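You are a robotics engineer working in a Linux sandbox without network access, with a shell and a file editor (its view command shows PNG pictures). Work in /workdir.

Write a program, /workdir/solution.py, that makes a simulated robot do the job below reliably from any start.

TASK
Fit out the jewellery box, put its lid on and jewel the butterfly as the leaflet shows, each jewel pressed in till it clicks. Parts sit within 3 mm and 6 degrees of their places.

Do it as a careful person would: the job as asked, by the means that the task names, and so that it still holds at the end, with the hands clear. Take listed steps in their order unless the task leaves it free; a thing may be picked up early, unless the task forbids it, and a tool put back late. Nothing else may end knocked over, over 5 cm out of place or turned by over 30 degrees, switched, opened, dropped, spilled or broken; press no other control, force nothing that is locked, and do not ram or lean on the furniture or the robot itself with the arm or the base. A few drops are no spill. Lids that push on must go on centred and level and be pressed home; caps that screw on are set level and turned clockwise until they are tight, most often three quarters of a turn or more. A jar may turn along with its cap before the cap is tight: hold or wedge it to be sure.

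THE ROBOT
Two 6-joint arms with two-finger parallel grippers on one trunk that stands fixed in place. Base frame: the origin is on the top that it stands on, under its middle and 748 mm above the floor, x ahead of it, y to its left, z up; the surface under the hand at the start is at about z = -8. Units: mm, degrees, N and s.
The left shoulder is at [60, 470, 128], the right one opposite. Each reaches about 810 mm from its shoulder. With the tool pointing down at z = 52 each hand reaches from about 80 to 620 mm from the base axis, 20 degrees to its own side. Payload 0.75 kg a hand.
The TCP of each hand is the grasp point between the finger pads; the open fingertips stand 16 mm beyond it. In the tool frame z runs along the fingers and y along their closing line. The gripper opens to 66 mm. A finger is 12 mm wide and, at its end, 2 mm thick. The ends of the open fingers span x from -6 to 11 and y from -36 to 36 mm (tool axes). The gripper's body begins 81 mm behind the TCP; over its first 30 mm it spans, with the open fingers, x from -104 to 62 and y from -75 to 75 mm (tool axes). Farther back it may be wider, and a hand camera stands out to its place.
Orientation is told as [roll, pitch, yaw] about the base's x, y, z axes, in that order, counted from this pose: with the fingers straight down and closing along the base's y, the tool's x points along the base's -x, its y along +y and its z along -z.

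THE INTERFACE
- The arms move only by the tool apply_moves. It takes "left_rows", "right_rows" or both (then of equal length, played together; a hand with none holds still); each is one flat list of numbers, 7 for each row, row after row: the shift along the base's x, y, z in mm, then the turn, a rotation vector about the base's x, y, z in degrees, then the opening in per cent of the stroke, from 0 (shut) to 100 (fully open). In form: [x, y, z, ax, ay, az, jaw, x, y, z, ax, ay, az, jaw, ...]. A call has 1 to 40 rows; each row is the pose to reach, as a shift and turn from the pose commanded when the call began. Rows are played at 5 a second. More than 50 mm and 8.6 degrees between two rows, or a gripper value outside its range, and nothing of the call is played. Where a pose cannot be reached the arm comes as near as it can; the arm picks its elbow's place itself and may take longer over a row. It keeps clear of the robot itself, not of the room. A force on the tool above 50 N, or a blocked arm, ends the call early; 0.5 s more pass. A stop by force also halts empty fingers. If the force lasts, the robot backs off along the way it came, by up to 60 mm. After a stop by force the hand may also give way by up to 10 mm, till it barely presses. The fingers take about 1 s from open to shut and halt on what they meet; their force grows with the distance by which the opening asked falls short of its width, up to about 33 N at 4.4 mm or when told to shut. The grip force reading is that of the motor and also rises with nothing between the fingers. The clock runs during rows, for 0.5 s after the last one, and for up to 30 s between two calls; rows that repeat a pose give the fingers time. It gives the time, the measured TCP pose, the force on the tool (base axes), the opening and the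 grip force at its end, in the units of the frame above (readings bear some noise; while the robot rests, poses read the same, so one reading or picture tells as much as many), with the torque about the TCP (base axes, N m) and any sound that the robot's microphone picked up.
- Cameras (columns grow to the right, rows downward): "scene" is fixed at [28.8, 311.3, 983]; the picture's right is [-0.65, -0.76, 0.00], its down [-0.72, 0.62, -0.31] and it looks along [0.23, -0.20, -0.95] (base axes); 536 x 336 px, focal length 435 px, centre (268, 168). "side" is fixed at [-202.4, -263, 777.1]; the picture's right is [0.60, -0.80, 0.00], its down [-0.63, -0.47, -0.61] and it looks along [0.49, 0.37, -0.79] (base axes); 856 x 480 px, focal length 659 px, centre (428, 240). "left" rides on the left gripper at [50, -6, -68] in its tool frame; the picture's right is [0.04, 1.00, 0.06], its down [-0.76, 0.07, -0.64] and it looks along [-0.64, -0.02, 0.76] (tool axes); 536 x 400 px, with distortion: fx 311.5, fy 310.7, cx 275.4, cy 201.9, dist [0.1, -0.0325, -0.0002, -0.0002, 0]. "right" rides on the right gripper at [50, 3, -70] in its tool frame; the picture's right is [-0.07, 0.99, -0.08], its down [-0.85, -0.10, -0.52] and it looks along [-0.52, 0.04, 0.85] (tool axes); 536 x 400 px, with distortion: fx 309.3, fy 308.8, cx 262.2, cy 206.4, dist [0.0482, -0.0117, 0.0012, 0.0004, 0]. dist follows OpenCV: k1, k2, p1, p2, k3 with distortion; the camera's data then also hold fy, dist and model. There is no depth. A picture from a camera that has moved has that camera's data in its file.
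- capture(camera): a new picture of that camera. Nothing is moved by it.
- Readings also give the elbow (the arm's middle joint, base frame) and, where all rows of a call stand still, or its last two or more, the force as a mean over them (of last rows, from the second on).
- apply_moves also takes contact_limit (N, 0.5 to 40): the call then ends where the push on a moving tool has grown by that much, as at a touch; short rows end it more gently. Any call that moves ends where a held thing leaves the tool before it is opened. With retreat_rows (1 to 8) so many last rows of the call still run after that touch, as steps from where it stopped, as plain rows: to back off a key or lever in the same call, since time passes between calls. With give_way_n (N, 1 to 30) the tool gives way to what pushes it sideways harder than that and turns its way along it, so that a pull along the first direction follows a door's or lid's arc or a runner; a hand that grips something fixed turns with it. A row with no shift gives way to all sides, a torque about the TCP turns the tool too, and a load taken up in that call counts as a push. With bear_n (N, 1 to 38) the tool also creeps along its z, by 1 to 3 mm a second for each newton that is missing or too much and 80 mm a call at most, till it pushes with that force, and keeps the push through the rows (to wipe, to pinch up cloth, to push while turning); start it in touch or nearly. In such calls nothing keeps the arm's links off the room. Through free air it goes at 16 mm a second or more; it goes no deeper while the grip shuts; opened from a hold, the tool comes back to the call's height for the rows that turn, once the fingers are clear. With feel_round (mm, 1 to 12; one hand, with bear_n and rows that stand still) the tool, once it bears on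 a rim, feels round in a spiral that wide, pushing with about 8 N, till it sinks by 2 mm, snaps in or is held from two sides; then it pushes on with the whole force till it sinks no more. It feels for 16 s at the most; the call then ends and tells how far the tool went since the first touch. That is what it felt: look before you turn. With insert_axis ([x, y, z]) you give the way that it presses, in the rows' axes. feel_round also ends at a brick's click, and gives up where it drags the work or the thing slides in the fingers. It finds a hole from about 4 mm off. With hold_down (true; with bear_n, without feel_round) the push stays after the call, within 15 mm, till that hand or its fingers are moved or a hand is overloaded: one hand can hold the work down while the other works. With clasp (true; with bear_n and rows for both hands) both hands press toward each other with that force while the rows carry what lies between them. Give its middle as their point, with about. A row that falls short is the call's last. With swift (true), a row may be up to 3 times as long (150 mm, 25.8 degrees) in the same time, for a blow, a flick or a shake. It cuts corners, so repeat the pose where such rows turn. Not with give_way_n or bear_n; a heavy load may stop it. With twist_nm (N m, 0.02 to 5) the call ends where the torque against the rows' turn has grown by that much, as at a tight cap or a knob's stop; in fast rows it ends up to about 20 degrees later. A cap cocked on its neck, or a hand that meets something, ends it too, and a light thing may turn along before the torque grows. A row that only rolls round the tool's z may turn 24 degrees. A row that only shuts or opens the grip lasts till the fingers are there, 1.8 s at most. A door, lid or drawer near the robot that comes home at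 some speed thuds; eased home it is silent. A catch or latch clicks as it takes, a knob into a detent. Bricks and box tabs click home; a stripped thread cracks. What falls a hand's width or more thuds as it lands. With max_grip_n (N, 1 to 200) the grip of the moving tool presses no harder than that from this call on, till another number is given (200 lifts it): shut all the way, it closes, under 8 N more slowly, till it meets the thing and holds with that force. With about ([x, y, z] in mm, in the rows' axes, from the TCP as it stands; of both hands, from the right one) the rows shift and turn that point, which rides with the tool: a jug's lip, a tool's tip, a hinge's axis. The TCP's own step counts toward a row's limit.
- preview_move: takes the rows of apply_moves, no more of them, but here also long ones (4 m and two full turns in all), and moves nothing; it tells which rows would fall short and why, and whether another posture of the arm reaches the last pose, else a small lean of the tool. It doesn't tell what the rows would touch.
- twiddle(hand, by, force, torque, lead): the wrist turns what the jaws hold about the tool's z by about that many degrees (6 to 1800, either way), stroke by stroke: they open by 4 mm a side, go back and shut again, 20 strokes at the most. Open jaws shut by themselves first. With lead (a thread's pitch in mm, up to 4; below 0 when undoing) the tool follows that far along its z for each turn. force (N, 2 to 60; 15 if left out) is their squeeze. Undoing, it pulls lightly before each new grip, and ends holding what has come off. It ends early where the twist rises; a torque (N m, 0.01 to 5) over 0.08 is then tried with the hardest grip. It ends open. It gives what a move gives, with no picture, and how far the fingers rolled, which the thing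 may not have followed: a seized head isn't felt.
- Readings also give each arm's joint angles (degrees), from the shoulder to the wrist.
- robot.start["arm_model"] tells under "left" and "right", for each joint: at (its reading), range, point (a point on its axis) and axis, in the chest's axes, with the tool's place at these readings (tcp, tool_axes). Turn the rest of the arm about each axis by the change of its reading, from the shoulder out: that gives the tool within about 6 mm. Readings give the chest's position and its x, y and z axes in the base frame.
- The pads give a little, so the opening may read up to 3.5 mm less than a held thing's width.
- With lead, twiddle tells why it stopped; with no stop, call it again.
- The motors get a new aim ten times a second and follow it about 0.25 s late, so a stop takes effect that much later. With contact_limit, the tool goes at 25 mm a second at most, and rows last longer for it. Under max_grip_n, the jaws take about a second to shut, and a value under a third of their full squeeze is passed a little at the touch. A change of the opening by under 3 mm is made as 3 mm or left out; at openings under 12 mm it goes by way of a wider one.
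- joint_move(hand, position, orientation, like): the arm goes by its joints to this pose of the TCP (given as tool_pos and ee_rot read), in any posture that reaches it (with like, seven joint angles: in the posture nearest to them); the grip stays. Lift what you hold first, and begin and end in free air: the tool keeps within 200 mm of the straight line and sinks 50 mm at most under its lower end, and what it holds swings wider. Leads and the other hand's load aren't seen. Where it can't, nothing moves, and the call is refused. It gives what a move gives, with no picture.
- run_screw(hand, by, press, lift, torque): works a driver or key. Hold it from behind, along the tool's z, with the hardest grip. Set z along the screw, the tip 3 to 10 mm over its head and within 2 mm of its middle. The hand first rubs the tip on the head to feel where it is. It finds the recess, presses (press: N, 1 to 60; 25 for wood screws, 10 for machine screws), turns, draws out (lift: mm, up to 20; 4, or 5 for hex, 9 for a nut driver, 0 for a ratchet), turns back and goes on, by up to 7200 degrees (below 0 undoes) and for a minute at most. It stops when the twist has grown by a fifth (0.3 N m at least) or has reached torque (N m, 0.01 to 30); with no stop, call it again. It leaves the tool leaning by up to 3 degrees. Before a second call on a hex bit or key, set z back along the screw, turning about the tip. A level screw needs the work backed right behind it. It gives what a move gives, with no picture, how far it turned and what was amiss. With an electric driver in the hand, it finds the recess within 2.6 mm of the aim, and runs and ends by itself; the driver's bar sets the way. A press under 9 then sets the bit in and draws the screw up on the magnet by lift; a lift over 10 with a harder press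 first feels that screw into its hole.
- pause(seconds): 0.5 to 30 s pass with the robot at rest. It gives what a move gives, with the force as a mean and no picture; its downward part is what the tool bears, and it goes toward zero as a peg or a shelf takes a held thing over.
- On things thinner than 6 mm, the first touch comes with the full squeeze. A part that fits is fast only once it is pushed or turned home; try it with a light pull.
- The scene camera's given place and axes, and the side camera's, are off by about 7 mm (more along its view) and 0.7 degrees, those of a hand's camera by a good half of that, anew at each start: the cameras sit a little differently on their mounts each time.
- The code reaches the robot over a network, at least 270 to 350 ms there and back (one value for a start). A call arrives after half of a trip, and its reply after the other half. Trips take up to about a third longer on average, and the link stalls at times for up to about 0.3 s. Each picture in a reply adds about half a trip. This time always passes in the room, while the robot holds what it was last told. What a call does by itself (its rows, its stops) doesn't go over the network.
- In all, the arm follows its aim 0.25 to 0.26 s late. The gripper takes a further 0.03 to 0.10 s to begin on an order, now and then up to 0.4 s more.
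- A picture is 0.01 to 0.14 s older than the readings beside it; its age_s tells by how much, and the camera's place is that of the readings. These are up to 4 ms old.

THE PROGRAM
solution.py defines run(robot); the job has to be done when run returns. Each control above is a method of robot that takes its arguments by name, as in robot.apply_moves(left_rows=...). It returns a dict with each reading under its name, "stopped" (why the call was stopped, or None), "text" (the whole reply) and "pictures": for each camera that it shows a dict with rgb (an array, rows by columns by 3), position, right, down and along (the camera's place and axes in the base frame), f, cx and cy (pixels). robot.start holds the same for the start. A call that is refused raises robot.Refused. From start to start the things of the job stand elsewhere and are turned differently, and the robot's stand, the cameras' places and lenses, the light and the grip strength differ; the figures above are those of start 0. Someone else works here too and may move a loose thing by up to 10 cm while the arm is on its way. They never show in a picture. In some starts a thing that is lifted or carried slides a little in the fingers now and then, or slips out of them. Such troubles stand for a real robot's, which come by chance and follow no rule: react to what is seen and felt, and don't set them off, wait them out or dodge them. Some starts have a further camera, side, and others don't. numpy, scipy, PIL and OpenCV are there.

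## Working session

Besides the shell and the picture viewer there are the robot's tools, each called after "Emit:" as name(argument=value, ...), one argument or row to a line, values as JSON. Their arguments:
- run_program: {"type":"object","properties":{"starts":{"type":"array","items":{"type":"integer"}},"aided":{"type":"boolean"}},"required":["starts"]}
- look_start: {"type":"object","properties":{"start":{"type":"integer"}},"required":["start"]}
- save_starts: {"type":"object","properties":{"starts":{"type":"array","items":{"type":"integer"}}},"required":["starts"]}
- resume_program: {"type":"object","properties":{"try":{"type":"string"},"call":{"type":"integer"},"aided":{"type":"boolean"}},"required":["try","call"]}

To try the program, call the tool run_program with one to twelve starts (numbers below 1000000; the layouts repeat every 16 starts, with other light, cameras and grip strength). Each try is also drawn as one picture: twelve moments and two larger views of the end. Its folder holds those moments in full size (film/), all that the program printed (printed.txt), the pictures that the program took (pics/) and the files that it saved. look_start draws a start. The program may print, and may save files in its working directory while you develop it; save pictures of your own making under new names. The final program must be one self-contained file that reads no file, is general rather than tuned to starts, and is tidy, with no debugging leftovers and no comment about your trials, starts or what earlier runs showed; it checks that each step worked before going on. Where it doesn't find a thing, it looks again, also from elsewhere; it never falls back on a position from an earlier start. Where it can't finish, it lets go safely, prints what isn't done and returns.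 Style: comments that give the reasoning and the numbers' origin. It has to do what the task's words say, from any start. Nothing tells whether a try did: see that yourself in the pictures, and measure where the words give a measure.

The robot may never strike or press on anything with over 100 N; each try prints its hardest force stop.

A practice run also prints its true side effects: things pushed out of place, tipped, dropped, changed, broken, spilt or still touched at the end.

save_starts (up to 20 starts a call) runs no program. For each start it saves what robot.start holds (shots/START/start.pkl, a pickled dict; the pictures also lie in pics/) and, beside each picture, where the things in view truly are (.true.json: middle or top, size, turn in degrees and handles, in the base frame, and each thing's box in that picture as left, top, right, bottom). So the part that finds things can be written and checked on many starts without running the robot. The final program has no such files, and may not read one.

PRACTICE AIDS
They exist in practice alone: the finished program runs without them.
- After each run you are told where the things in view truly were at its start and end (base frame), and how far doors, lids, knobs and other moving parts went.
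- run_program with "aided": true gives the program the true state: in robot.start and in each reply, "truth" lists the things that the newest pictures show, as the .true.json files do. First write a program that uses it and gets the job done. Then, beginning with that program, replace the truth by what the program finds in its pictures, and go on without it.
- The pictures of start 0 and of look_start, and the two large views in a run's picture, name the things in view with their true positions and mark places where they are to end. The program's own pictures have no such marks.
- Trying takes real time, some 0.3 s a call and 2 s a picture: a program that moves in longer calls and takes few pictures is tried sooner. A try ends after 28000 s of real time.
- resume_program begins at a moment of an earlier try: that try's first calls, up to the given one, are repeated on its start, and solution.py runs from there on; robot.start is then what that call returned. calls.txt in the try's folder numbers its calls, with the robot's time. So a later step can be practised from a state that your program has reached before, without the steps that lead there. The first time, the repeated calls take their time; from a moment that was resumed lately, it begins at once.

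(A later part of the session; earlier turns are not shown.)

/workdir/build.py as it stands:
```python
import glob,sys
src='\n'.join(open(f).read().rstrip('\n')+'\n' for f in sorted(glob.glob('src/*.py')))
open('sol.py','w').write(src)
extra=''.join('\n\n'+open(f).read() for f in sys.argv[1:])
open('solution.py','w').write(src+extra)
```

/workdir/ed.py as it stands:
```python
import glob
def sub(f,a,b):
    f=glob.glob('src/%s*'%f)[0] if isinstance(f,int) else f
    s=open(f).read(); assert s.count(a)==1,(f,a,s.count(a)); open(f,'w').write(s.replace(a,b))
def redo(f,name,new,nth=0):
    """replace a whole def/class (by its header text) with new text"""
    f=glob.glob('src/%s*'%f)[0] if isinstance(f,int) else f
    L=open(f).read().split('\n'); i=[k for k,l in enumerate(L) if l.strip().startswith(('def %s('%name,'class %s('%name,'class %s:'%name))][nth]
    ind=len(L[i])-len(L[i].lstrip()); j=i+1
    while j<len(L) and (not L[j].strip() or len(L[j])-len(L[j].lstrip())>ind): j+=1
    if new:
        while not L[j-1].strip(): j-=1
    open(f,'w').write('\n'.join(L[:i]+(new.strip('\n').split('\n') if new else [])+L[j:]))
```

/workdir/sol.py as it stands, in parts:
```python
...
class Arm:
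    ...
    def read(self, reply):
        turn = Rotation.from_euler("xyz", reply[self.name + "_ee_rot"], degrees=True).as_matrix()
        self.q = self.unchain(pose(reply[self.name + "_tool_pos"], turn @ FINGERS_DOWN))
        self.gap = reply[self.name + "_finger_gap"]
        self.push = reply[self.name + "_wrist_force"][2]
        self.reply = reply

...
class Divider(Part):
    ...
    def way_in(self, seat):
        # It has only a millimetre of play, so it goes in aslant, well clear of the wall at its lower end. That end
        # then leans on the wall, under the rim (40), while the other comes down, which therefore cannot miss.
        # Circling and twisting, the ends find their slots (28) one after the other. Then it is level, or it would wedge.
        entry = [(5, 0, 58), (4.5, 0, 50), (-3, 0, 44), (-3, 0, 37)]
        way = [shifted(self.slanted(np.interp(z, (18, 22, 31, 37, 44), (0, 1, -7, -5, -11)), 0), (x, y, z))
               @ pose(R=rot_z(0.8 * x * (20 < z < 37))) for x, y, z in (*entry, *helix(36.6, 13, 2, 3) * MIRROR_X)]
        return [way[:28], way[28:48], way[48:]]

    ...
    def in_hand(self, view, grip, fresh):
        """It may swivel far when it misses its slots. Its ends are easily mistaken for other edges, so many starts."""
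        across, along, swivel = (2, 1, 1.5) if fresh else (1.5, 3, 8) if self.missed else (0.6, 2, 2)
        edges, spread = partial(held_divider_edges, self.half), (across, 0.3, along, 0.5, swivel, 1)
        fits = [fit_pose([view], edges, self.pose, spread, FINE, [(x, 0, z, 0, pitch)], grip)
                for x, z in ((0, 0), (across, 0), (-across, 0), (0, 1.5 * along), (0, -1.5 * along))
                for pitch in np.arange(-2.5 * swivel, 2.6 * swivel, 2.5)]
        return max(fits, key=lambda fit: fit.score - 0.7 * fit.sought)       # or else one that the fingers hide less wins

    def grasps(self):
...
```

```bash
cd /workdir && cat src/60_stock.py
```

```text
# ---------------------------------------------------------------------------------------------
# Finding the things, and finding them again when they have moved.
# ---------------------------------------------------------------------------------------------

class Stock(Bench):
    """Keeps track of where everything lies."""

    clasp_found = False

    def close_views(self, arm, point, distance, ways=(-Z, -Z), unlike=()):
        first = self.look_at(arm, point, distance, ways[0], unlike)
        return [first, self.look_at(arm, point, distance, ways[1], [*unlike, first])]

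    def doubt_lid(self):
        """Count the lid as loose till it is seen to be still home."""
        if self.lid.done:
            self.box.guests.remove(self.lid)
            self.box.pose[2, 3] = self.table

    def locate(self, thing, arm=None):
        """Search for box or lid round its last place, then measure it from close by. Gives those close views."""
        self.doubt_lid()
        middle, facing, views, thing.lost = thing.pose[:3, 3], thing.pose[:3, 0], [], True
        arm = arm or self.nearer_arm(middle)
        for shift in np.vstack([(0, 0, 0), ring(80, 4), Y * 220, Y * -220]):
            views.append(self.look_at(arm, middle + shift, 320, unlike=views[-1:]))
            fit = self.spot(thing, views[-1:], middle + shift, 170) or self.spot(thing, views, middle, 170)
            if not fit:
                continue
            if thing is self.lid:
                thing.pressed &= fit.pose[2, 3] > self.table + BOX_TOP - 12         # in case it has come off again
            # The box looks alike both ways round, but being pushed does not turn it that far.
            yaw = heading(fit.pose[:3, 0]) + 180 * (thing is self.box and fit.pose[:3, 0] @ facing < 0)
            thing.pose, thing.lost = pose((*fit.pose[:2, 3], self.table + self.height(thing)), rot_z(yaw)), False
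            close = self.close_views(arm, apply(thing.pose, thing.hull).mean(0), 230)
            thing.lost = not thing.track(close, 4)
            if not thing.lost:
                return close
        raise Trouble(f"the {thing.name} is nowhere to be seen")

    def find_clasp(self):
        """Tell the box's front from its back, by the pictures from all round it and if need be by more."""
        views = [view for thing, view, seen in self.sightings
                 if thing is self.box and norm((view.pose @ seen - self.box.pose)[:3, 3]) < 5]
        for side in (1, -1, 1, -1, 0):
            votes = sum(self.box.clasp_votes(view) for view in views)
            if abs(votes) > 0.3 * abs(side):
                self.box.pose, self.clasp_found = self.box.pose @ pose(R=rot_z(180 * (votes < 0))), True
                return
            wall = apply(self.box.pose, (0, side * BOX_Y, 35))
            views.append(self.look_at(self.nearer_arm(wall), wall, 230, self.box.pose[:3, :3] @ (0, -side, -1),
                                      views[-2:]))
        raise Trouble("the clasp cannot be made out")

    def survey(self, wide):
        """Pictures of the parts' side of the bench, which is to the right of the box; or of all of it."""
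        rows = np.arange(-500, 700, 110) if wide else self.box.pose[1, 3] + np.arange(-420, 0, 110)
        views = []
        for k, y in enumerate(rows[::-1]):
            for x in (200, 340)[::(-1) ** k]:
                point = np.array([x, y, self.table + 15])
                views.append(self.look_at(self.nearer_arm(point), point, 260))
        return views

    def find_board(self, views, middle, radius):
        hits = scan(views, board_edges(Z), middle, radius, range(0, 360, 3), 3)
        fit = best_fit([fit_pose(views, board_edges, T, (4, 4, 1, 0.1, 0.1, 3), FINE) for _, T in hits], 0.45)
        if fit:
            self.board.pose, self.board.lost = fit.pose, False

    def find_dividers(self, views, middle, radius):
        for divider in self.dividers:
            if not divider.done:
                hits = [hit for floor in (BOARD_TOP, 0) for hit in
                        scan(views, divider.edges(Z), middle + Z * (floor + DIVIDER_TOP), radius, range(0, 180, 2), 2)]
                fit = best_fit([fit_pose(views, divider.edges, T, (4, 3, 2, 0.1, 0.5, 2), FINE)
                                for score, T in hits if score > 0.2], 0.75)
                divider.lost = not fit
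                if fit:
                    divider.pose = fit.pose
                    views = [view.without([divider]) for view in views]

    def leads(self, views, middle, radius, search, colours, width):
        """(strength, place, colour) of what may be a part of this width on the table or on the box, the best first."""
        found = []
        known = [thing for thing in self.placed() if thing is not self.board]
        for floor, reach, hidden in ((middle, radius, known),
                                     (self.box.pose[:3, 3] + Z * (20 + 32 * self.lid.pressed), 130, self.lid.guests)):
            cell = 1.35 + width / 48
            places = level_grid(floor + Z * (8 + width / 4), cell, int(2 * reach / cell))
            flat = [top_down(view.without(hidden), places) for view in views]
            # Many things are grey, so a grey spot counts for less.
            found += [(strength * (0.7 if colour == GREY else 1), place, colour)
                      for colour in colours for strength, place in spots(flat, places, colour, width)
                      if (floor is middle) != (np.abs(apply(inverse(self.box.pose), place)[:2]) < (BOX_X, BOX_Y)).all()]
        # Left out: the trunk's foot, the floor behind the bench's edge, and what seems to lie behind the leaflet.
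        found = [(strength, place, colour) for strength, place, colour in found
                 if strength > (0.07 if search else 0.13) and norm(place) > TRUNK_RADIUS + 12 and -20 < place[0] < 540]
        return sorted(found, key=self.promise, reverse=True)

    def promise(self, lead):
        """Spots at the far back are likely drawings on the leaflet, and places tried in vain make way for others."""
        strength, place, _ = lead
        return strength * 0.4 ** ((place[0] > 440) + sum(norm((place - blank)[:2]) < 15 for blank in self.blanks))

    def find_pad(self, views, middle, radius, search):
        self.pad.lost = True
        for _, place, _ in self.leads(views, middle, radius, search, [PURPLE], 80)[:3]:
            self.pad.pose = pose(place)
            if self.inspect(self.pad, self.nearer_arm(place)):
                return

    def find_jewels(self, views, middle, radius, search):
        # A faint spot does not show in every survey, so earlier ones are kept; only the last search starts afresh.
        self.jewels = [jewel for jewel in self.jewels if jewel.done or (search < 2 and not jewel.lost)]
        most = len(self.jewels) - len(self.lid.guests) + 16 + 5 * search
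        leads = self.leads(views, middle, radius, search, [GREY, *HUES] + [DARK] * bool(search), 32)
        for strength, place, _ in leads:
            colours = {lead[2] for lead in leads if norm(lead[1] - place) < 15 and lead[0] > 0.7 * strength}
            if search > 1 or colours & {GREY, DARK}:
                colours = HUES
            jewel = Jewel([kind for kind in JEWELS if JEWELS[kind][1] in colours], pose(place))
            if len(self.jewels) < most and not jewel.near(self.jewels, 15):
                self.jewels.append(jewel)

    def take_stock(self, search=0):
        """Find the board and all loose parts but the lid. The first time, the arms are also calibrated there.

        A first search for a missing part also follows up faint spots; a second one covers the whole bench.
        """
        wide = search > 1
        views, first_time = self.survey(wide), self.board.lost
        middle = np.array([290, 100 if wide else self.box.pose[1, 3] - 250, self.table])
        area = middle, 620 if wide else 280
        self.find_board(views, *area)
        self.find_dividers([view.without([self.box]) for view in views], *area)
        # The metal back of a jewel mirrors the table, so it takes pictures from all round to bring it out.
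        if (first_time or (search and self.pad.done)) and not self.board.lost:
            for arm, count in ((self.right, 6), (self.left, 4)):
                views += self.circle(arm, self.board.pose[:3, 3], count)
                if first_time:
                    self.polish(arm, views, [thing for thing in (self.board, *self.dividers) if not thing.lost])
        if not self.pad.done:
            self.find_pad(views, *area, search)
        if self.pad.done or not self.jewels:
            self.find_jewels(views, *area, search)

    def inspect(self, part, arm):
        """Look closely at a part, and at its host if it is in or on that. False if the part is not there."""
        part.lost, host, fit = True, part.host, None
        ways = np.array(part.sight_lines) @ rot_z(heading(part.pose[:3, 0])).T
        views = self.close_views(arm, part.pose[:3, 3], part.look_from, ways)
        hosted = host and part is not self.lid and norm(part.off_seat()[:3]) < 30
        if hosted:
            place = inverse(host.pose) @ part.pose
            if not host.track([view.without([part]) for view in views], 3):
                self.locate(host, arm)
                views = self.close_views(arm, (host.pose @ place)[:3, 3], part.look_from, ways)
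            part.pose = host.pose @ place
            fit = part.in_host(views)
        fit = fit or part.recognise(views)
        if not fit and part.doubtful:
            fit = part.recognise(self.close_views(arm, part.pose[:3, 3], part.look_from, ways, views))
        if fit:
            part.pose = fit.pose
            # A doubtful jewel that rests on nothing known is a drawing on the leaflet; one in a filled hole is no news.
            part.lost = part in self.jewels and (not (hosted or self.ground(part) or fit.worth > 0.8)
                                                 or part.near(self.lid.guests, 8))
        if part.lost:
            self.blanks.append(part.pose[:3, 3])
        elif part in self.jewels:
            for other in self.jewels:        # a jewel that lies over may have shown as two spots
                other.lost |= other is not part and not other.done and other.near([part], 24)
        return not part.lost

    def ground(self, jewel):
        """Two pictures leave a jewel's height in doubt, so rest it on table, board or lid. False if it is on none."""
        floors = [0, BOARD_TOP]
        if not self.board.lost:
            place = apply(inverse(self.board.pose), jewel.pose[:3, 3])[:2]
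            beyond = (np.abs(place) - (BOARD_X, BOARD_Y)).max()
            floors = [0] * int(beyond > -6) + [BOARD_TOP] * int(beyond < 6)
            if norm(BOARD_HOLES[:, :2] - place).min() < 7 and tilt(jewel.pose) < 5:
                floors = [BOARD_TOP + BEZEL - PEG_END]
        rise = min(self.table + np.r_[floors, LID_ON_BOX - 2] - apply(jewel.pose, jewel.hull)[:, 2].min(), key=abs)
        if abs(rise) < 5:
            jewel.pose = shifted(jewel.pose, Z * 0.85 * rise)
        return abs(rise) < 5

    def fetch(self, kind, host, seat):
        """A loose part of this kind, freshly seen; the one that was on its way to this seat comes first."""
        fitter = self.nearer_arm((host.pose @ seat)[:3, 3])
        for search in range(3):
            if search and kind in self.lid.kinds:
                self.locate(self.lid)
            elif search:
                self.take_stock(search)
            for part in sorted(self.parts(), key=lambda part: (part.seat is not seat, len(part.kinds) > 2)):
                if kind in part.kinds and not part.done and not part.lost:
                    part.host, part.seat, place = host, seat, part.pose[:3, 3]
                    arm = fitter if norm((fitter.shoulder - place)[:2]) < 600 else self.nearer_arm(place)
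                    if self.inspect(part, arm) and kind in part.kinds:
                        return part
        raise Trouble(f"the {kind} is nowhere to be seen")
```

```bash
cd /workdir && python3 - <<'E'
from ed import *
sub(45,"""        # Circling and twisting, the ends find their slots (28) one after the other. Then it is level, or it would wedge.
""","""        # Circling and twisting, the ends find their slots (28) in turn. Then it is held level, or it would wedge.
""")
sub(45,"""        return max(fits, key=lambda fit: fit.score - 0.7 * fit.sought)       # or else one that the fingers hide less wins
""","""        # Edges that are sought in vain count against a fit, or one that the fingers hide less would always win.
        return max(fits, key=lambda fit: fit.score - 0.7 * fit.sought)
""")
sub(45,'''"""It may swivel far when it misses its slots. Its ends are easily mistaken for other edges, so many starts."""''',
 '''"""It may swivel far when it misses its slots. Other edges easily pass for its ends, hence many guesses."""''')
E
python3 build.py; awk 'length>120{print FILENAME": "FNR": "length": "$0}' src/*.py; python3 -c "import ast;ast.parse(open('solution.py').read())"; cmp sol.py solution.py; cp solution.py final_v2.py; rm -rf src_ctx14; cp -r src src_ctx14; wc solution.py
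```

```text
  2147  14416 112146 solution.py
```

Emit:
run_program(
  starts=[256,257,258,259,260,261,262,263,264,265,266,267],
)

```text
start 256: the program ran to its end; ended at 2119 s after 913 calls; force stops 0; side effects: none; picture: runs/039_start256/film.png
truly, at the start (base frame, mm): walnut jewellery box middle [338.0, 182.0, 17.0], turned -143.0 degrees; butterfly lid middle [277.0, 400.0, 10.0], turned 4.0 degrees; long divider middle [343.0, -77.0, 17.0], turned 97.0 degrees; short divider middle [368.0, -31.0, 17.0], turned 97.0 degrees; short divider middle [398.0, -28.0, 17.0], turned 97.0 degrees; purple ring pad middle [397.0, -137.0, 18.0], turned -96.0 degrees; large teal jewel middle [246.0, -4.0, 7.0], turned 81.0 degrees; large teal jewel middle [293.0, -40.0, 7.0], turned 119.0 degrees; small pink jewel middle [302.0, -124.0, 7.0], turned -120.0 degrees; small pink jewel middle [256.0, -87.0, 7.0], turned -37.0 degrees; small blue jewel middle [277.0, 46.0, 1.0], turned -121.0 degrees; small blue jewel middle [288.0, 1.0, 7.0], turned -81.0 degrees; large purple jewel middle [221.0, -186.0, 2.0], turned 109.0 degrees; large purple jewel middle [298.0, -82.0, 7.0], turned -164.0 degrees; small teal jewel middle [261.0, -129.0, 7.0], turned -123.0 degrees; small teal jewel middle [307.0, -166.0, 7.0], turned -96.0 degrees
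truly, at the end (base frame, mm): walnut jewellery box middle [338.0, 183.0, 17.0], turned -143.0 degrees; butterfly lid middle [339.0, 182.0, 54.0], turned -143.0 degrees; long divider middle [338.0, 183.0, 16.0], turned -143.0 degrees; short divider middle [315.0, 165.0, 16.0], turned 127.0 degrees; short divider middle [362.0, 200.0, 16.0], turned 128.0 degrees; purple ring pad middle [321.0, 206.0, 17.0], turned -144.0 degrees; large teal jewel middle [313.0, 115.0, 56.0], turned 14.0 degrees; large teal jewel middle [411.0, 190.0, 56.0], turned -37.0 degrees; small pink jewel middle [375.0, 185.0, 56.0], turned 68.0 degrees; small pink jewel middle [327.0, 148.0, 56.0], turned 76.0 degrees; small blue jewel middle [299.0, 139.0, 56.0], turned 67.0 degrees; small blue jewel middle [391.0, 210.0, 56.0], turned 153.0 degrees; large purple jewel middle [278.0, 179.0, 56.0], turned -169.0 degrees; large purple jewel middle [358.0, 240.0, 56.0], turned -35.0 degrees; small teal jewel middle [350.0, 211.0, 56.0], turned 109.0 degrees; small teal jewel middle [308.0, 179.0, 56.0], turned -41.0 degrees
All parts are fitted.

start 257: the program ran to its end; ended at 2313 s after 1017 calls; force stops 0; side effects: none; picture: runs/039_start257/film.png
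truly, at the start (base frame, mm): walnut jewellery box middle [312.0, 174.0, 23.0], turned 175.0 degrees; butterfly lid middle [324.0, 387.0, 16.0], turned -46.0 degrees; long divider middle [306.0, -86.0, 23.0], turned 81.0 degrees; short divider middle [356.0, -48.0, 23.0], turned 86.0 degrees; short divider middle [398.0, -56.0, 23.0], turned 86.0 degrees; purple ring pad middle [390.0, -180.0, 25.0], turned -61.0 degrees; large teal jewel middle [281.0, 41.0, 8.0], turned 176.0 degrees; large teal jewel middle [280.0, -42.0, 13.0], turned 167.0 degrees; small pink jewel middle [172.0, -124.0, 8.0], turned 126.0 degrees; small pink jewel middle [327.0, 40.0, 8.0], turned -40.0 degrees; small blue jewel middle [274.0, -126.0, 13.0], turned 117.0 degrees; small blue jewel middle [298.0, -198.0, 8.0], turned 60.0 degrees; large purple jewel middle [247.0, -192.0, 8.0], turned -45.0 degrees; large purple jewel middle [277.0, -84.0, 13.0], turned 27.0 degrees; small teal jewel middle [238.0, -39.0, 13.0], turned 108.0 degrees; small teal jewel middle [414.0, -56.0, 8.0], turned 24.0 degrees
truly, at the end (base frame, mm): walnut jewellery box middle [312.0, 173.0, 23.0], turned 176.0 degrees; butterfly lid middle [313.0, 173.0, 60.0], turned 176.0 degrees; long divider middle [312.0, 173.0, 22.0], turned 176.0 degrees; short divider middle [283.0, 175.0, 22.0], turned -94.0 degrees; short divider middle [341.0, 171.0, 22.0], turned -94.0 degrees; purple ring pad middle [313.0, 202.0, 23.0], turned 1.0 degrees; large teal jewel middle [372.0, 130.0, 62.0], turned -128.0 degrees; large teal jewel middle [248.0, 139.0, 62.0], turned -2.0 degrees; small pink jewel middle [341.0, 150.0, 62.0], turned 145.0 degrees; small pink jewel middle [281.0, 155.0, 62.0], turned -45.0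 degrees; small blue jewel middle [370.0, 159.0, 62.0], turned 83.0 degrees; small blue jewel middle [254.0, 167.0, 62.0], turned -19.0 degrees; large purple jewel middle [365.0, 203.0, 62.0], turned 75.0 degrees; large purple jewel middle [265.0, 210.0, 62.0], turned -113.0 degrees; small teal jewel middle [288.0, 191.0, 62.0], turned -91.0 degrees; small teal jewel middle [340.0, 187.0, 62.0], turned 50.0 degrees
All parts are fitted.

start 258: the program ran to its end; ended at 2259 s after 957 calls; force stops 0; side effects: none; picture: runs/039_start258/film.png
truly, at the start (base frame, mm): walnut jewellery box middle [218.0, 207.0, 23.0], turned -175.0 degrees; butterfly lid middle [275.0, 429.0, 17.0], turned 66.0 degrees; long divider middle [292.0, -86.0, 23.0], turned 92.0 degrees; short divider middle [321.0, -43.0, 23.0], turned 92.0 degrees; short divider middle [351.0, -42.0, 23.0], turned 92.0 degrees; purple ring pad middle [358.0, -176.0, 25.0], turned -74.0 degrees; large teal jewel middle [306.0, 49.0, 8.0], turned -93.0 degrees; large teal jewel middle [208.0, -174.0, 14.0], turned 151.0 degrees; small pink jewel middle [243.0, -4.0, 13.0], turned -138.0 degrees; small pink jewel middle [248.0, -130.0, 13.0], turned 55.0 degrees; small blue jewel middle [353.0, 50.0, 8.0], turned 170.0 degrees; small blue jewel middle [272.0, -243.0, 7.0], turned 6.0 degrees; large purple jewel middle [246.0, -88.0, 14.0], turned -151.0 degrees; large purple jewel middle [212.0, 42.0, 8.0], turned -27.0 degrees; small teal jewel middle [206.0, -132.0, 13.0], turned -20.0 degrees; small teal jewel middle [204.0, -90.0, 13.0], turned 64.0 degrees
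truly, at the end (base frame, mm): walnut jewellery box middle [284.0, 237.0, 23.0], turned -175.0 degrees; butterfly lid middle [284.0, 238.0, 61.0], turned -175.0 degrees; long divider middle [284.0, 237.0, 22.0], turned -175.0 degrees; short divider middle [313.0, 239.0, 22.0], turned 95.0 degrees; short divider middle [256.0, 234.0, 22.0], turned 95.0 degrees; purple ring pad middle [283.0, 264.0, 24.0], turned 5.0 degrees; large teal jewel middle [349.0, 206.0, 63.0], turned 167.0 degrees; large teal jewel middle [226.0, 194.0, 63.0], turned 140.0 degrees; small pink jewel middle [316.0, 221.0, 62.0], turned -13.0 degrees; small pink jewel middle [256.0, 215.0, 62.0], turned 0.0 degrees; small blue jewel middle [227.0, 222.0, 62.0], turned -80.0 degrees; small blue jewel middle [343.0, 233.0, 62.0], turned -59.0 degrees; large purple jewel middle [331.0, 276.0, 63.0], turned -11.0 degrees; large purple jewel middle [231.0, 267.0, 63.0], turned -22.0 degrees; small teal jewel middle [309.0, 256.0, 62.0], turned 122.0 degrees; small teal jewel middle [257.0, 251.0, 62.0], turned 115.0 degrees
All parts are fitted.

start 259: the program ran to its end; ended at 1919 s after 810 calls; force stops 0; side effects: none; picture: runs/039_start259/film.png
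truly, at the start (base frame, mm): walnut jewellery box middle [291.0, 21.0, 19.0], turned -154.0 degrees; butterfly lid middle [212.0, 249.0, 12.0], turned -12.0 degrees; long divider middle [323.0, -256.0, 19.0], turned 95.0 degrees; short divider middle [349.0, -211.0, 19.0], turned 95.0 degrees; short divider middle [378.0, -209.0, 19.0], turned 95.0 degrees; purple ring pad middle [377.0, -304.0, 21.0], turned 97.0 degrees; large teal jewel middle [229.0, -129.0, 4.0], turned 102.0 degrees; large teal jewel middle [277.0, -260.0, 9.0], turned -87.0 degrees; small pink jewel middle [231.0, -223.0, 9.0], turned 17.0 degrees; small pink jewel middle [239.0, -306.0, 9.0], turned 93.0 degrees; small blue jewel middle [269.0, -177.0, 9.0], turned 46.0 degrees; small blue jewel middle [285.0, -344.0, 9.0], turned 178.0 degrees; large purple jewel middle [243.0, -348.0, 9.0], turned 152.0 degrees; large purple jewel middle [273.0, -219.0, 9.0], turned 146.0 degrees; small teal jewel middle [281.0, -302.0, 9.0], turned 4.0 degrees; small teal jewel middle [235.0, -264.0, 9.0], turned 104.0 degrees
truly, at the end (base frame, mm): walnut jewellery box middle [291.0, 23.0, 19.0], turned -154.0 degrees; butterfly lid middle [291.0, 23.0, 56.0], turned -154.0 degrees; long divider middle [291.0, 23.0, 18.0], turned -154.0 degrees; short divider middle [265.0, 10.0, 18.0], turned -64.0 degrees; short divider middle [317.0, 36.0, 18.0], turned 116.0 degrees; purple ring pad middle [278.0, 47.0, 19.0], turned 26.0 degrees; large teal jewel middle [252.0, -39.0, 58.0], turned -37.0 degrees; large teal jewel middle [364.0, 16.0, 58.0], turned -151.0 degrees; small pink jewel middle [327.0, 18.0, 58.0], turned 13.0 degrees; small pink jewel middle [273.0, -8.0, 58.0], turned -46.0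 degrees; small blue jewel middle [244.0, -12.0, 58.0], turned -93.0 degrees; small blue jewel middle [348.0, 40.0, 58.0], turned 39.0 degrees; large purple jewel middle [321.0, 76.0, 58.0], turned 14.0 degrees; large purple jewel middle [231.0, 31.0, 58.0], turned -38.0 degrees; small teal jewel middle [261.0, 26.0, 58.0], turned -150.0 degrees; small teal jewel middle [307.0, 49.0, 58.0], turned -50.0 degrees
All parts are fitted.

start 260: the program ran to its end; ended at 1949 s after 839 calls; force stops 0; side effects: none; picture: runs/039_start260/film.png
truly, at the start (base frame, mm): walnut jewellery box middle [271.0, 318.0, 18.0], turned 177.0 degrees; butterfly lid middle [223.0, 609.0, 12.0], turned 105.0 degrees; long divider middle [311.0, 49.0, 19.0], turned 91.0 degrees; short divider middle [340.0, 92.0, 19.0], turned 91.0 degrees; short divider middle [370.0, 92.0, 19.0], turned 91.0 degrees; purple ring pad middle [409.0, -46.0, 15.0], turned -5.0 degrees; large teal jewel middle [202.0, 181.0, 4.0], turned 103.0 degrees; large teal jewel middle [354.0, 182.0, 4.0], turned -94.0 degrees; small pink jewel middle [223.0, 48.0, 8.0], turned -60.0 degrees; small pink jewel middle [298.0, 177.0, 3.0], turned -121.0 degrees; small blue jewel middle [222.0, 90.0, 8.0], turned -28.0 degrees; small blue jewel middle [224.0, 6.0, 8.0], turned 80.0 degrees; large purple jewel middle [224.0, -36.0, 9.0], turned -120.0 degrees; large purple jewel middle [264.0, 90.0, 9.0], turned -134.0 degrees; small teal jewel middle [266.0, -36.0, 8.0], turned 27.0 degrees; small teal jewel middle [266.0, 6.0, 8.0], turned -106.0 degrees
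truly, at the end (base frame, mm): walnut jewellery box middle [267.0, 320.0, 18.0], turned 178.0 degrees; butterfly lid middle [266.0, 320.0, 56.0], turned 179.0 degrees; long divider middle [267.0, 320.0, 17.0], turned -2.0 degrees; short divider middle [238.0, 320.0, 17.0], turned 88.0 degrees; short divider middle [296.0, 319.0, 17.0], turned 88.0 degrees; purple ring pad middle [268.0, 348.0, 19.0], turned -1.0 degrees; large teal jewel middle [203.0, 283.0, 58.0], turned 27.0 degrees; large teal jewel middle [327.0, 281.0, 58.0], turned -111.0 degrees; small pink jewel middle [236.0, 301.0, 57.0], turned 133.0 degrees; small pink jewel middle [296.0, 299.0, 57.0], turned 133.0 degrees; small blue jewel middle [208.0, 311.0, 57.0], turned -15.0 degrees; small blue jewel middle [324.0, 309.0, 57.0], turned 108.0 degrees; large purple jewel middle [317.0, 353.0, 58.0], turned 89.0 degrees; large purple jewel middle [217.0, 355.0, 58.0], turned 28.0 degrees; small teal jewel middle [241.0, 337.0, 57.0], turned 24.0 degrees; small teal jewel middle [293.0, 335.0, 57.0], turned 72.0 degrees
All parts are fitted.

start 261: the program ran to its end; ended at 1959 s after 831 calls; force stops 0; side effects: none; picture: runs/039_start261/film.png
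truly, at the start (base frame, mm): walnut jewellery box middle [219.0, 3.0, 16.0], turned 91.0 degrees; butterfly lid middle [222.0, 268.0, 10.0], turned -76.0 degrees; long divider middle [295.0, -300.0, 16.0], turned 85.0 degrees; short divider middle [328.0, -260.0, 16.0], turned 85.0 degrees; short divider middle [348.0, -263.0, 16.0], turned 86.0 degrees; purple ring pad middle [344.0, -388.0, 18.0], turned 41.0 degrees; large teal jewel middle [211.0, -176.0, 1.0], turned 92.0 degrees; large teal jewel middle [249.0, -296.0, 7.0], turned -151.0 degrees; small pink jewel middle [203.0, -334.0, 6.0], turned 103.0 degrees; small pink jewel middle [293.0, -156.0, 1.0], turned -77.0 degrees; small blue jewel middle [207.0, -292.0, 6.0], turned 124.0 degrees; small blue jewel middle [242.0, -379.0, 6.0], turned -168.0 degrees; large purple jewel middle [200.0, -376.0, 7.0], turned 13.0 degrees; large purple jewel middle [252.0, -254.0, 7.0], turned 44.0 degrees; small teal jewel middle [211.0, -250.0, 6.0], turned 167.0 degrees; small teal jewel middle [245.0, -338.0, 6.0], turned 80.0 degrees
truly, at the end (base frame, mm): walnut jewellery box middle [286.0, -30.0, 16.0], turned 93.0 degrees; butterfly lid middle [286.0, -29.0, 54.0], turned 93.0 degrees; long divider middle [285.0, -30.0, 15.0], turned -87.0 degrees; short divider middle [284.0, -1.0, 15.0], turned 3.0 degrees; short divider middle [287.0, -59.0, 15.0], turned 3.0 degrees; purple ring pad middle [313.0, -29.0, 17.0], turned -87.0 degrees; large teal jewel middle [251.0, -93.0, 56.0], turned -145.0 degrees; large teal jewel middle [245.0, 31.0, 56.0], turned 136.0 degrees; small pink jewel middle [268.0, -60.0, 55.0], turned -30.0 degrees; small pink jewel middle [265.0, 0.0, 55.0], turned -60.0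 degrees; small blue jewel middle [273.0, 28.0, 55.0], turned 127.0 degrees; small blue jewel middle [279.0, -88.0, 55.0], turned 75.0 degrees; large purple jewel middle [323.0, -78.0, 56.0], turned 123.0 degrees; large purple jewel middle [318.0, 22.0, 56.0], turned -178.0 degrees; small teal jewel middle [301.0, -3.0, 55.0], turned -25.0 degrees; small teal jewel middle [303.0, -55.0, 55.0], turned 68.0 degrees
All parts are fitted.

start 262: the program ran to its end; ended at 2355 s after 978 calls; force stops 0; side effects: none; picture: runs/039_start262/film.png
truly, at the start (base frame, mm): walnut jewellery box middle [309.0, 168.0, 20.0], turned 152.0 degrees; butterfly lid middle [287.0, 452.0, 13.0], turned -54.0 degrees; long divider middle [309.0, -76.0, 20.0], turned 87.0 degrees; short divider middle [341.0, -36.0, 20.0], turned 87.0 degrees; short divider middle [371.0, -38.0, 20.0], turned 87.0 degrees; purple ring pad middle [357.0, -195.0, 18.0], turned -40.0 degrees; large teal jewel middle [265.0, -32.0, 10.0], turned 88.0 degrees; large teal jewel middle [263.0, -74.0, 10.0], turned 115.0 degrees; small pink jewel middle [261.0, -116.0, 10.0], turned -97.0 degrees; small pink jewel middle [290.0, 55.0, 4.0], turned -116.0 degrees; small blue jewel middle [223.0, -30.0, 10.0], turned -132.0 degrees; small blue jewel middle [263.0, -184.0, 3.0], turned -80.0 degrees; large purple jewel middle [206.0, -181.0, 5.0], turned -167.0 degrees; large purple jewel middle [226.0, 12.0, 10.0], turned -141.0 degrees; small teal jewel middle [219.0, -113.0, 10.0], turned 147.0 degrees; small teal jewel middle [397.0, 52.0, 4.0], turned -180.0 degrees
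truly, at the end (base frame, mm): walnut jewellery box middle [366.0, 184.0, 20.0], turned 146.0 degrees; butterfly lid middle [366.0, 183.0, 57.0], turned 146.0 degrees; long divider middle [366.0, 184.0, 19.0], turned -34.0 degrees; short divider middle [390.0, 168.0, 19.0], turned 56.0 degrees; short divider middle [342.0, 200.0, 19.0], turned 56.0 degrees; purple ring pad middle [382.0, 209.0, 20.0], turned -34.0 degrees; large teal jewel middle [293.0, 187.0, 59.0], turned -126.0 degrees; large teal jewel middle [396.0, 116.0, 59.0], turned 125.0 degrees; small pink jewel middle [379.0, 149.0, 59.0], turned -145.0 degrees; small pink jewel middle [330.0, 183.0, 59.0], turned 12.0 degrees; small blue jewel middle [312.0, 207.0, 59.0], turned 164.0 degrees; small blue jewel middle [408.0, 142.0, 59.0], turned -175.0 degrees; large purple jewel middle [426.0, 183.0, 59.0], turned 98.0 degrees; large purple jewel middle [344.0, 239.0, 59.0], turned -87.0 degrees; small teal jewel middle [396.0, 181.0, 59.0], turned -12.0 degrees; small teal jewel middle [353.0, 211.0, 59.0], turned 70.0 degrees
All parts are fitted.

start 263: the program ran to its end; ended at 2102 s after 909 calls; force stops 0; side effects: none; picture: runs/039_start263/film.png
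truly, at the start (base frame, mm): walnut jewellery box middle [297.0, 223.0, 20.0], turned 91.0 degrees; butterfly lid middle [263.0, 436.0, 13.0], turned -168.0 degrees; long divider middle [274.0, -89.0, 20.0], turned 95.0 degrees; short divider middle [300.0, -44.0, 20.0], turned 95.0 degrees; short divider middle [330.0, -42.0, 20.0], turned 95.0 degrees; purple ring pad middle [352.0, -182.0, 21.0], turned 48.0 degrees; large teal jewel middle [193.0, -180.0, 10.0], turned -32.0 degrees; large teal jewel middle [228.0, -93.0, 10.0], turned -164.0 degrees; small pink jewel middle [186.0, -97.0, 10.0], turned -144.0 degrees; small pink jewel middle [309.0, 54.0, 4.0], turned -131.0 degrees; small blue jewel middle [203.0, 45.0, 4.0], turned 141.0 degrees; small blue jewel middle [231.0, -135.0, 10.0], turned -140.0 degrees; large purple jewel middle [178.0, -13.0, 10.0], turned 166.0 degrees; large purple jewel middle [163.0, 37.0, 5.0], turned -177.0 degrees; small teal jewel middle [190.0, -139.0, 10.0], turned -64.0 degrees; small teal jewel middle [235.0, -177.0, 10.0], turned 41.0 degrees
truly, at the end (base frame, mm): walnut jewellery box middle [299.0, 223.0, 20.0], turned 91.0 degrees; butterfly lid middle [300.0, 222.0, 57.0], turned 91.0 degrees; long divider middle [299.0, 223.0, 19.0], turned -89.0 degrees; short divider middle [299.0, 194.0, 19.0], turned 1.0 degrees; short divider middle [298.0, 252.0, 19.0], turned 1.0 degrees; purple ring pad middle [329.0, 224.0, 20.0], turned -89.0 degrees; large teal jewel middle [263.0, 160.0, 59.0], turned 119.0 degrees; large teal jewel middle [261.0, 284.0, 59.0], turned -134.0 degrees; small pink jewel middle [279.0, 252.0, 59.0], turned 39.0 degrees; small pink jewel middle [280.0, 192.0, 59.0], turned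 -24.0 degrees; small blue jewel middle [289.0, 280.0, 59.0], turned -174.0 degrees; small blue jewel middle [291.0, 164.0, 59.0], turned 40.0 degrees; large purple jewel middle [334.0, 173.0, 59.0], turned 166.0 degrees; large purple jewel middle [333.0, 273.0, 59.0], turned -177.0 degrees; small teal jewel middle [316.0, 196.0, 59.0], turned -168.0 degrees; small teal jewel middle [315.0, 248.0, 59.0], turned 71.0 degrees
the lid has swivelled in the fingers; looking again
All parts are fitted.

start 264: the program ran to its end; ended at 2152 s after 914 calls; force stops 0; side effects: none; picture: runs/039_start264/film.png
truly, at the start (base frame, mm): walnut jewellery box middle [293.0, 136.0, 16.0], turned 95.0 degrees; butterfly lid middle [279.0, 439.0, 10.0], turned -77.0 degrees; long divider middle [326.0, -104.0, 16.0], turned 96.0 degrees; short divider middle [362.0, -71.0, 16.0], turned -95.0 degrees; short divider middle [391.0, -64.0, 16.0], turned 95.0 degrees; purple ring pad middle [397.0, -164.0, 18.0], turned -9.0 degrees; large teal jewel middle [230.0, -30.0, 7.0], turned 169.0 degrees; large teal jewel middle [276.0, -67.0, 7.0], turned 133.0 degrees; small pink jewel middle [238.0, -113.0, 6.0], turned -169.0 degrees; small pink jewel middle [203.0, 16.0, 1.0], turned 82.0 degrees; small blue jewel middle [243.0, -155.0, 6.0], turned 28.0 degrees; small blue jewel middle [285.0, -151.0, 6.0], turned -47.0 degrees; large purple jewel middle [247.0, -197.0, 7.0], turned 107.0 degrees; large purple jewel middle [280.0, -109.0, 7.0], turned 62.0 degrees; small teal jewel middle [289.0, -192.0, 6.0], turned -16.0 degrees; small teal jewel middle [234.0, -71.0, 6.0], turned -156.0 degrees
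truly, at the end (base frame, mm): walnut jewellery box middle [293.0, 135.0, 16.0], turned 95.0 degrees; butterfly lid middle [293.0, 135.0, 54.0], turned 95.0 degrees; long divider middle [293.0, 135.0, 15.0], turned 95.0 degrees; short divider middle [291.0, 163.0, 15.0], turned 5.0 degrees; short divider middle [295.0, 105.0, 15.0], turned -175.0 degrees; purple ring pad middle [321.0, 136.0, 17.0], turned -84.0 degrees; large teal jewel middle [251.0, 193.0, 56.0], turned 54.0 degrees; large teal jewel middle [261.0, 70.0, 56.0], turned -131.0 degrees; small pink jewel middle [271.0, 163.0, 55.0], turned 152.0 degrees; small pink jewel middle [276.0, 103.0, 55.0], turned -18.0 degrees; small blue jewel middle [279.0, 192.0, 55.0], turned -101.0 degrees; small blue jewel middle [288.0, 76.0, 55.0], turned -43.0 degrees; large purple jewel middle [331.0, 87.0, 56.0], turned 81.0 degrees; large purple jewel middle [323.0, 187.0, 56.0], turned 37.0 degrees; small teal jewel middle [312.0, 110.0, 55.0], turned -146.0 degrees; small teal jewel middle [307.0, 162.0, 55.0], turned 29.0 degrees
All parts are fitted.

start 265: the program ran to its end; ended at 2035 s after 865 calls; force stops 0; side effects: none; picture: runs/039_start265/film.png
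truly, at the start (base frame, mm): walnut jewellery box middle [348.0, 143.0, 18.0], turned -179.0 degrees; butterfly lid middle [345.0, 354.0, 11.0], turned 56.0 degrees; long divider middle [332.0, -59.0, 18.0], turned 86.0 degrees; short divider middle [365.0, -19.0, 18.0], turned 86.0 degrees; short divider middle [407.0, -16.0, 18.0], turned 85.0 degrees; purple ring pad middle [374.0, -128.0, 20.0], turned 63.0 degrees; large teal jewel middle [289.0, -14.0, 9.0], turned 126.0 degrees; large teal jewel middle [286.0, -56.0, 9.0], turned 59.0 degrees; small pink jewel middle [172.0, -104.0, 2.0], turned 51.0 degrees; small pink jewel middle [284.0, -98.0, 8.0], turned 144.0 degrees; small blue jewel middle [244.0, -53.0, 8.0], turned 3.0 degrees; small blue jewel middle [343.0, -194.0, 3.0], turned -178.0 degrees; large purple jewel middle [239.0, -137.0, 9.0], turned 164.0 degrees; large purple jewel middle [250.0, 31.0, 9.0], turned -175.0 degrees; small teal jewel middle [292.0, 28.0, 8.0], turned 17.0 degrees; small teal jewel middle [247.0, -11.0, 8.0], turned -35.0 degrees
truly, at the end (base frame, mm): walnut jewellery box middle [346.0, 144.0, 18.0], turned -178.0 degrees; butterfly lid middle [347.0, 143.0, 55.0], turned -178.0 degrees; long divider middle [346.0, 144.0, 17.0], turned -178.0 degrees; short divider middle [317.0, 143.0, 17.0], turned 92.0 degrees; short divider middle [375.0, 144.0, 17.0], turned 92.0 degrees; purple ring pad middle [347.0, 173.0, 18.0], turned 4.0 degrees; large teal jewel middle [286.0, 103.0, 58.0], turned 128.0 degrees; large teal jewel middle [410.0, 107.0, 58.0], turned -29.0 degrees; small pink jewel middle [377.0, 124.0, 57.0], turned -59.0 degrees; small pink jewel middle [317.0, 122.0, 57.0], turned -139.0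 degrees; small blue jewel middle [405.0, 135.0, 57.0], turned 125.0 degrees; small blue jewel middle [289.0, 131.0, 57.0], turned 19.0 degrees; large purple jewel middle [396.0, 179.0, 58.0], turned 150.0 degrees; large purple jewel middle [296.0, 175.0, 58.0], turned -54.0 degrees; small teal jewel middle [320.0, 158.0, 57.0], turned 155.0 degrees; small teal jewel middle [372.0, 160.0, 57.0], turned -78.0 degrees
All parts are fitted.

start 266: the program ran to its end; ended at 2210 s after 954 calls; force stops 0; side effects: none; picture: runs/039_start266/film.png
truly, at the start (base frame, mm): walnut jewellery box middle [213.0, 184.0, 24.0], turned -85.0 degrees; butterfly lid middle [285.0, 423.0, 18.0], turned -106.0 degrees; long divider middle [294.0, -84.0, 24.0], turned 86.0 degrees; short divider middle [326.0, -44.0, 24.0], turned 88.0 degrees; short divider middle [356.0, -45.0, 24.0], turned 88.0 degrees; purple ring pad middle [332.0, -142.0, 26.0], turned -178.0 degrees; large teal jewel middle [167.0, 32.0, 10.0], turned -16.0 degrees; large teal jewel middle [296.0, 49.0, 10.0], turned -174.0 degrees; small pink jewel middle [302.0, -228.0, 8.0], turned 53.0 degrees; small pink jewel middle [250.0, 39.0, 9.0], turned -36.0 degrees; small blue jewel middle [247.0, -125.0, 14.0], turned -124.0 degrees; small blue jewel middle [206.0, -81.0, 14.0], turned -5.0 degrees; large purple jewel middle [203.0, -165.0, 15.0], turned 110.0 degrees; large purple jewel middle [250.0, -41.0, 15.0], turned 21.0 degrees; small teal jewel middle [208.0, -39.0, 14.0], turned 71.0 degrees; small teal jewel middle [245.0, -167.0, 14.0], turned -23.0 degrees
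truly, at the end (base frame, mm): walnut jewellery box middle [212.0, 185.0, 24.0], turned -85.0 degrees; butterfly lid middle [212.0, 184.0, 62.0], turned -85.0 degrees; long divider middle [212.0, 185.0, 23.0], turned -85.0 degrees; short divider middle [210.0, 214.0, 23.0], turned 5.0 degrees; short divider middle [215.0, 155.0, 23.0], turned -175.0 degrees; purple ring pad middle [183.0, 181.0, 25.0], turned -86.0 degrees; large teal jewel middle [244.0, 249.0, 64.0], turned 64.0 degrees; large teal jewel middle [255.0, 125.0, 64.0], turned -5.0 degrees; small pink jewel middle [229.0, 215.0, 63.0], turned 115.0 degrees; small pink jewel middle [234.0, 156.0, 63.0], turned -31.0 degrees; small blue jewel middle [217.0, 243.0, 63.0], turned 180.0 degrees; small blue jewel middle [227.0, 127.0, 63.0], turned 149.0 degrees; large purple jewel middle [174.0, 231.0, 64.0], turned -36.0 degrees; large purple jewel middle [182.0, 131.0, 64.0], turned -110.0 degrees; small teal jewel middle [198.0, 157.0, 63.0], turned 150.0 degrees; small teal jewel middle [194.0, 208.0, 63.0], turned 116.0 degrees
All parts are fitted.

start 267: the program ran to its end; ended at 1960 s after 839 calls; force stops 0; side effects: none; picture: runs/039_start267/film.png
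truly, at the start (base frame, mm): walnut jewellery box middle [350.0, 194.0, 23.0], turned -16.0 degrees; butterfly lid middle [276.0, 440.0, 17.0], turned 79.0 degrees; long divider middle [328.0, -57.0, 24.0], turned 88.0 degrees; short divider middle [361.0, -17.0, 24.0], turned 86.0 degrees; short divider middle [391.0, -19.0, 24.0], turned 86.0 degrees; purple ring pad middle [370.0, -126.0, 25.0], turned 166.0 degrees; large teal jewel middle [285.0, -12.0, 14.0], turned 66.0 degrees; large teal jewel middle [282.0, -54.0, 14.0], turned -81.0 degrees; small pink jewel middle [238.0, -93.0, 13.0], turned -73.0 degrees; small pink jewel middle [374.0, 73.0, 8.0], turned -131.0 degrees; small blue jewel middle [243.0, -10.0, 13.0], turned -13.0 degrees; small blue jewel middle [277.0, -138.0, 13.0], turned 98.0 degrees; large purple jewel middle [235.0, -135.0, 14.0], turned -158.0 degrees; large purple jewel middle [246.0, 32.0, 14.0], turned -60.0 degrees; small teal jewel middle [280.0, -96.0, 13.0], turned 105.0 degrees; small teal jewel middle [240.0, -52.0, 13.0], turned -87.0 degrees
truly, at the end (base frame, mm): walnut jewellery box middle [350.0, 193.0, 23.0], turned -16.0 degrees; butterfly lid middle [351.0, 193.0, 61.0], turned -16.0 degrees; long divider middle [351.0, 193.0, 22.0], turned -16.0 degrees; short divider middle [379.0, 185.0, 22.0], turned -106.0 degrees; short divider middle [323.0, 201.0, 22.0], turned -106.0 degrees; purple ring pad middle [344.0, 165.0, 24.0], turned -19.0 degrees; large teal jewel middle [421.0, 213.0, 63.0], turned 51.0 degrees; large teal jewel middle [302.0, 247.0, 63.0], turned -52.0 degrees; small pink jewel middle [328.0, 221.0, 62.0], turned -43.0 degrees; small pink jewel middle [385.0, 204.0, 62.0], turned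 -71.0 degrees; small blue jewel middle [410.0, 187.0, 62.0], turned 121.0 degrees; small blue jewel middle [298.0, 219.0, 62.0], turned 127.0 degrees; large purple jewel middle [294.0, 174.0, 63.0], turned -114.0 degrees; large purple jewel middle [390.0, 147.0, 63.0], turned -148.0 degrees; small teal jewel middle [322.0, 185.0, 62.0], turned -165.0 degrees; small teal jewel middle [372.0, 171.0, 62.0], turned 32.0 degrees
All parts are fitted.
```

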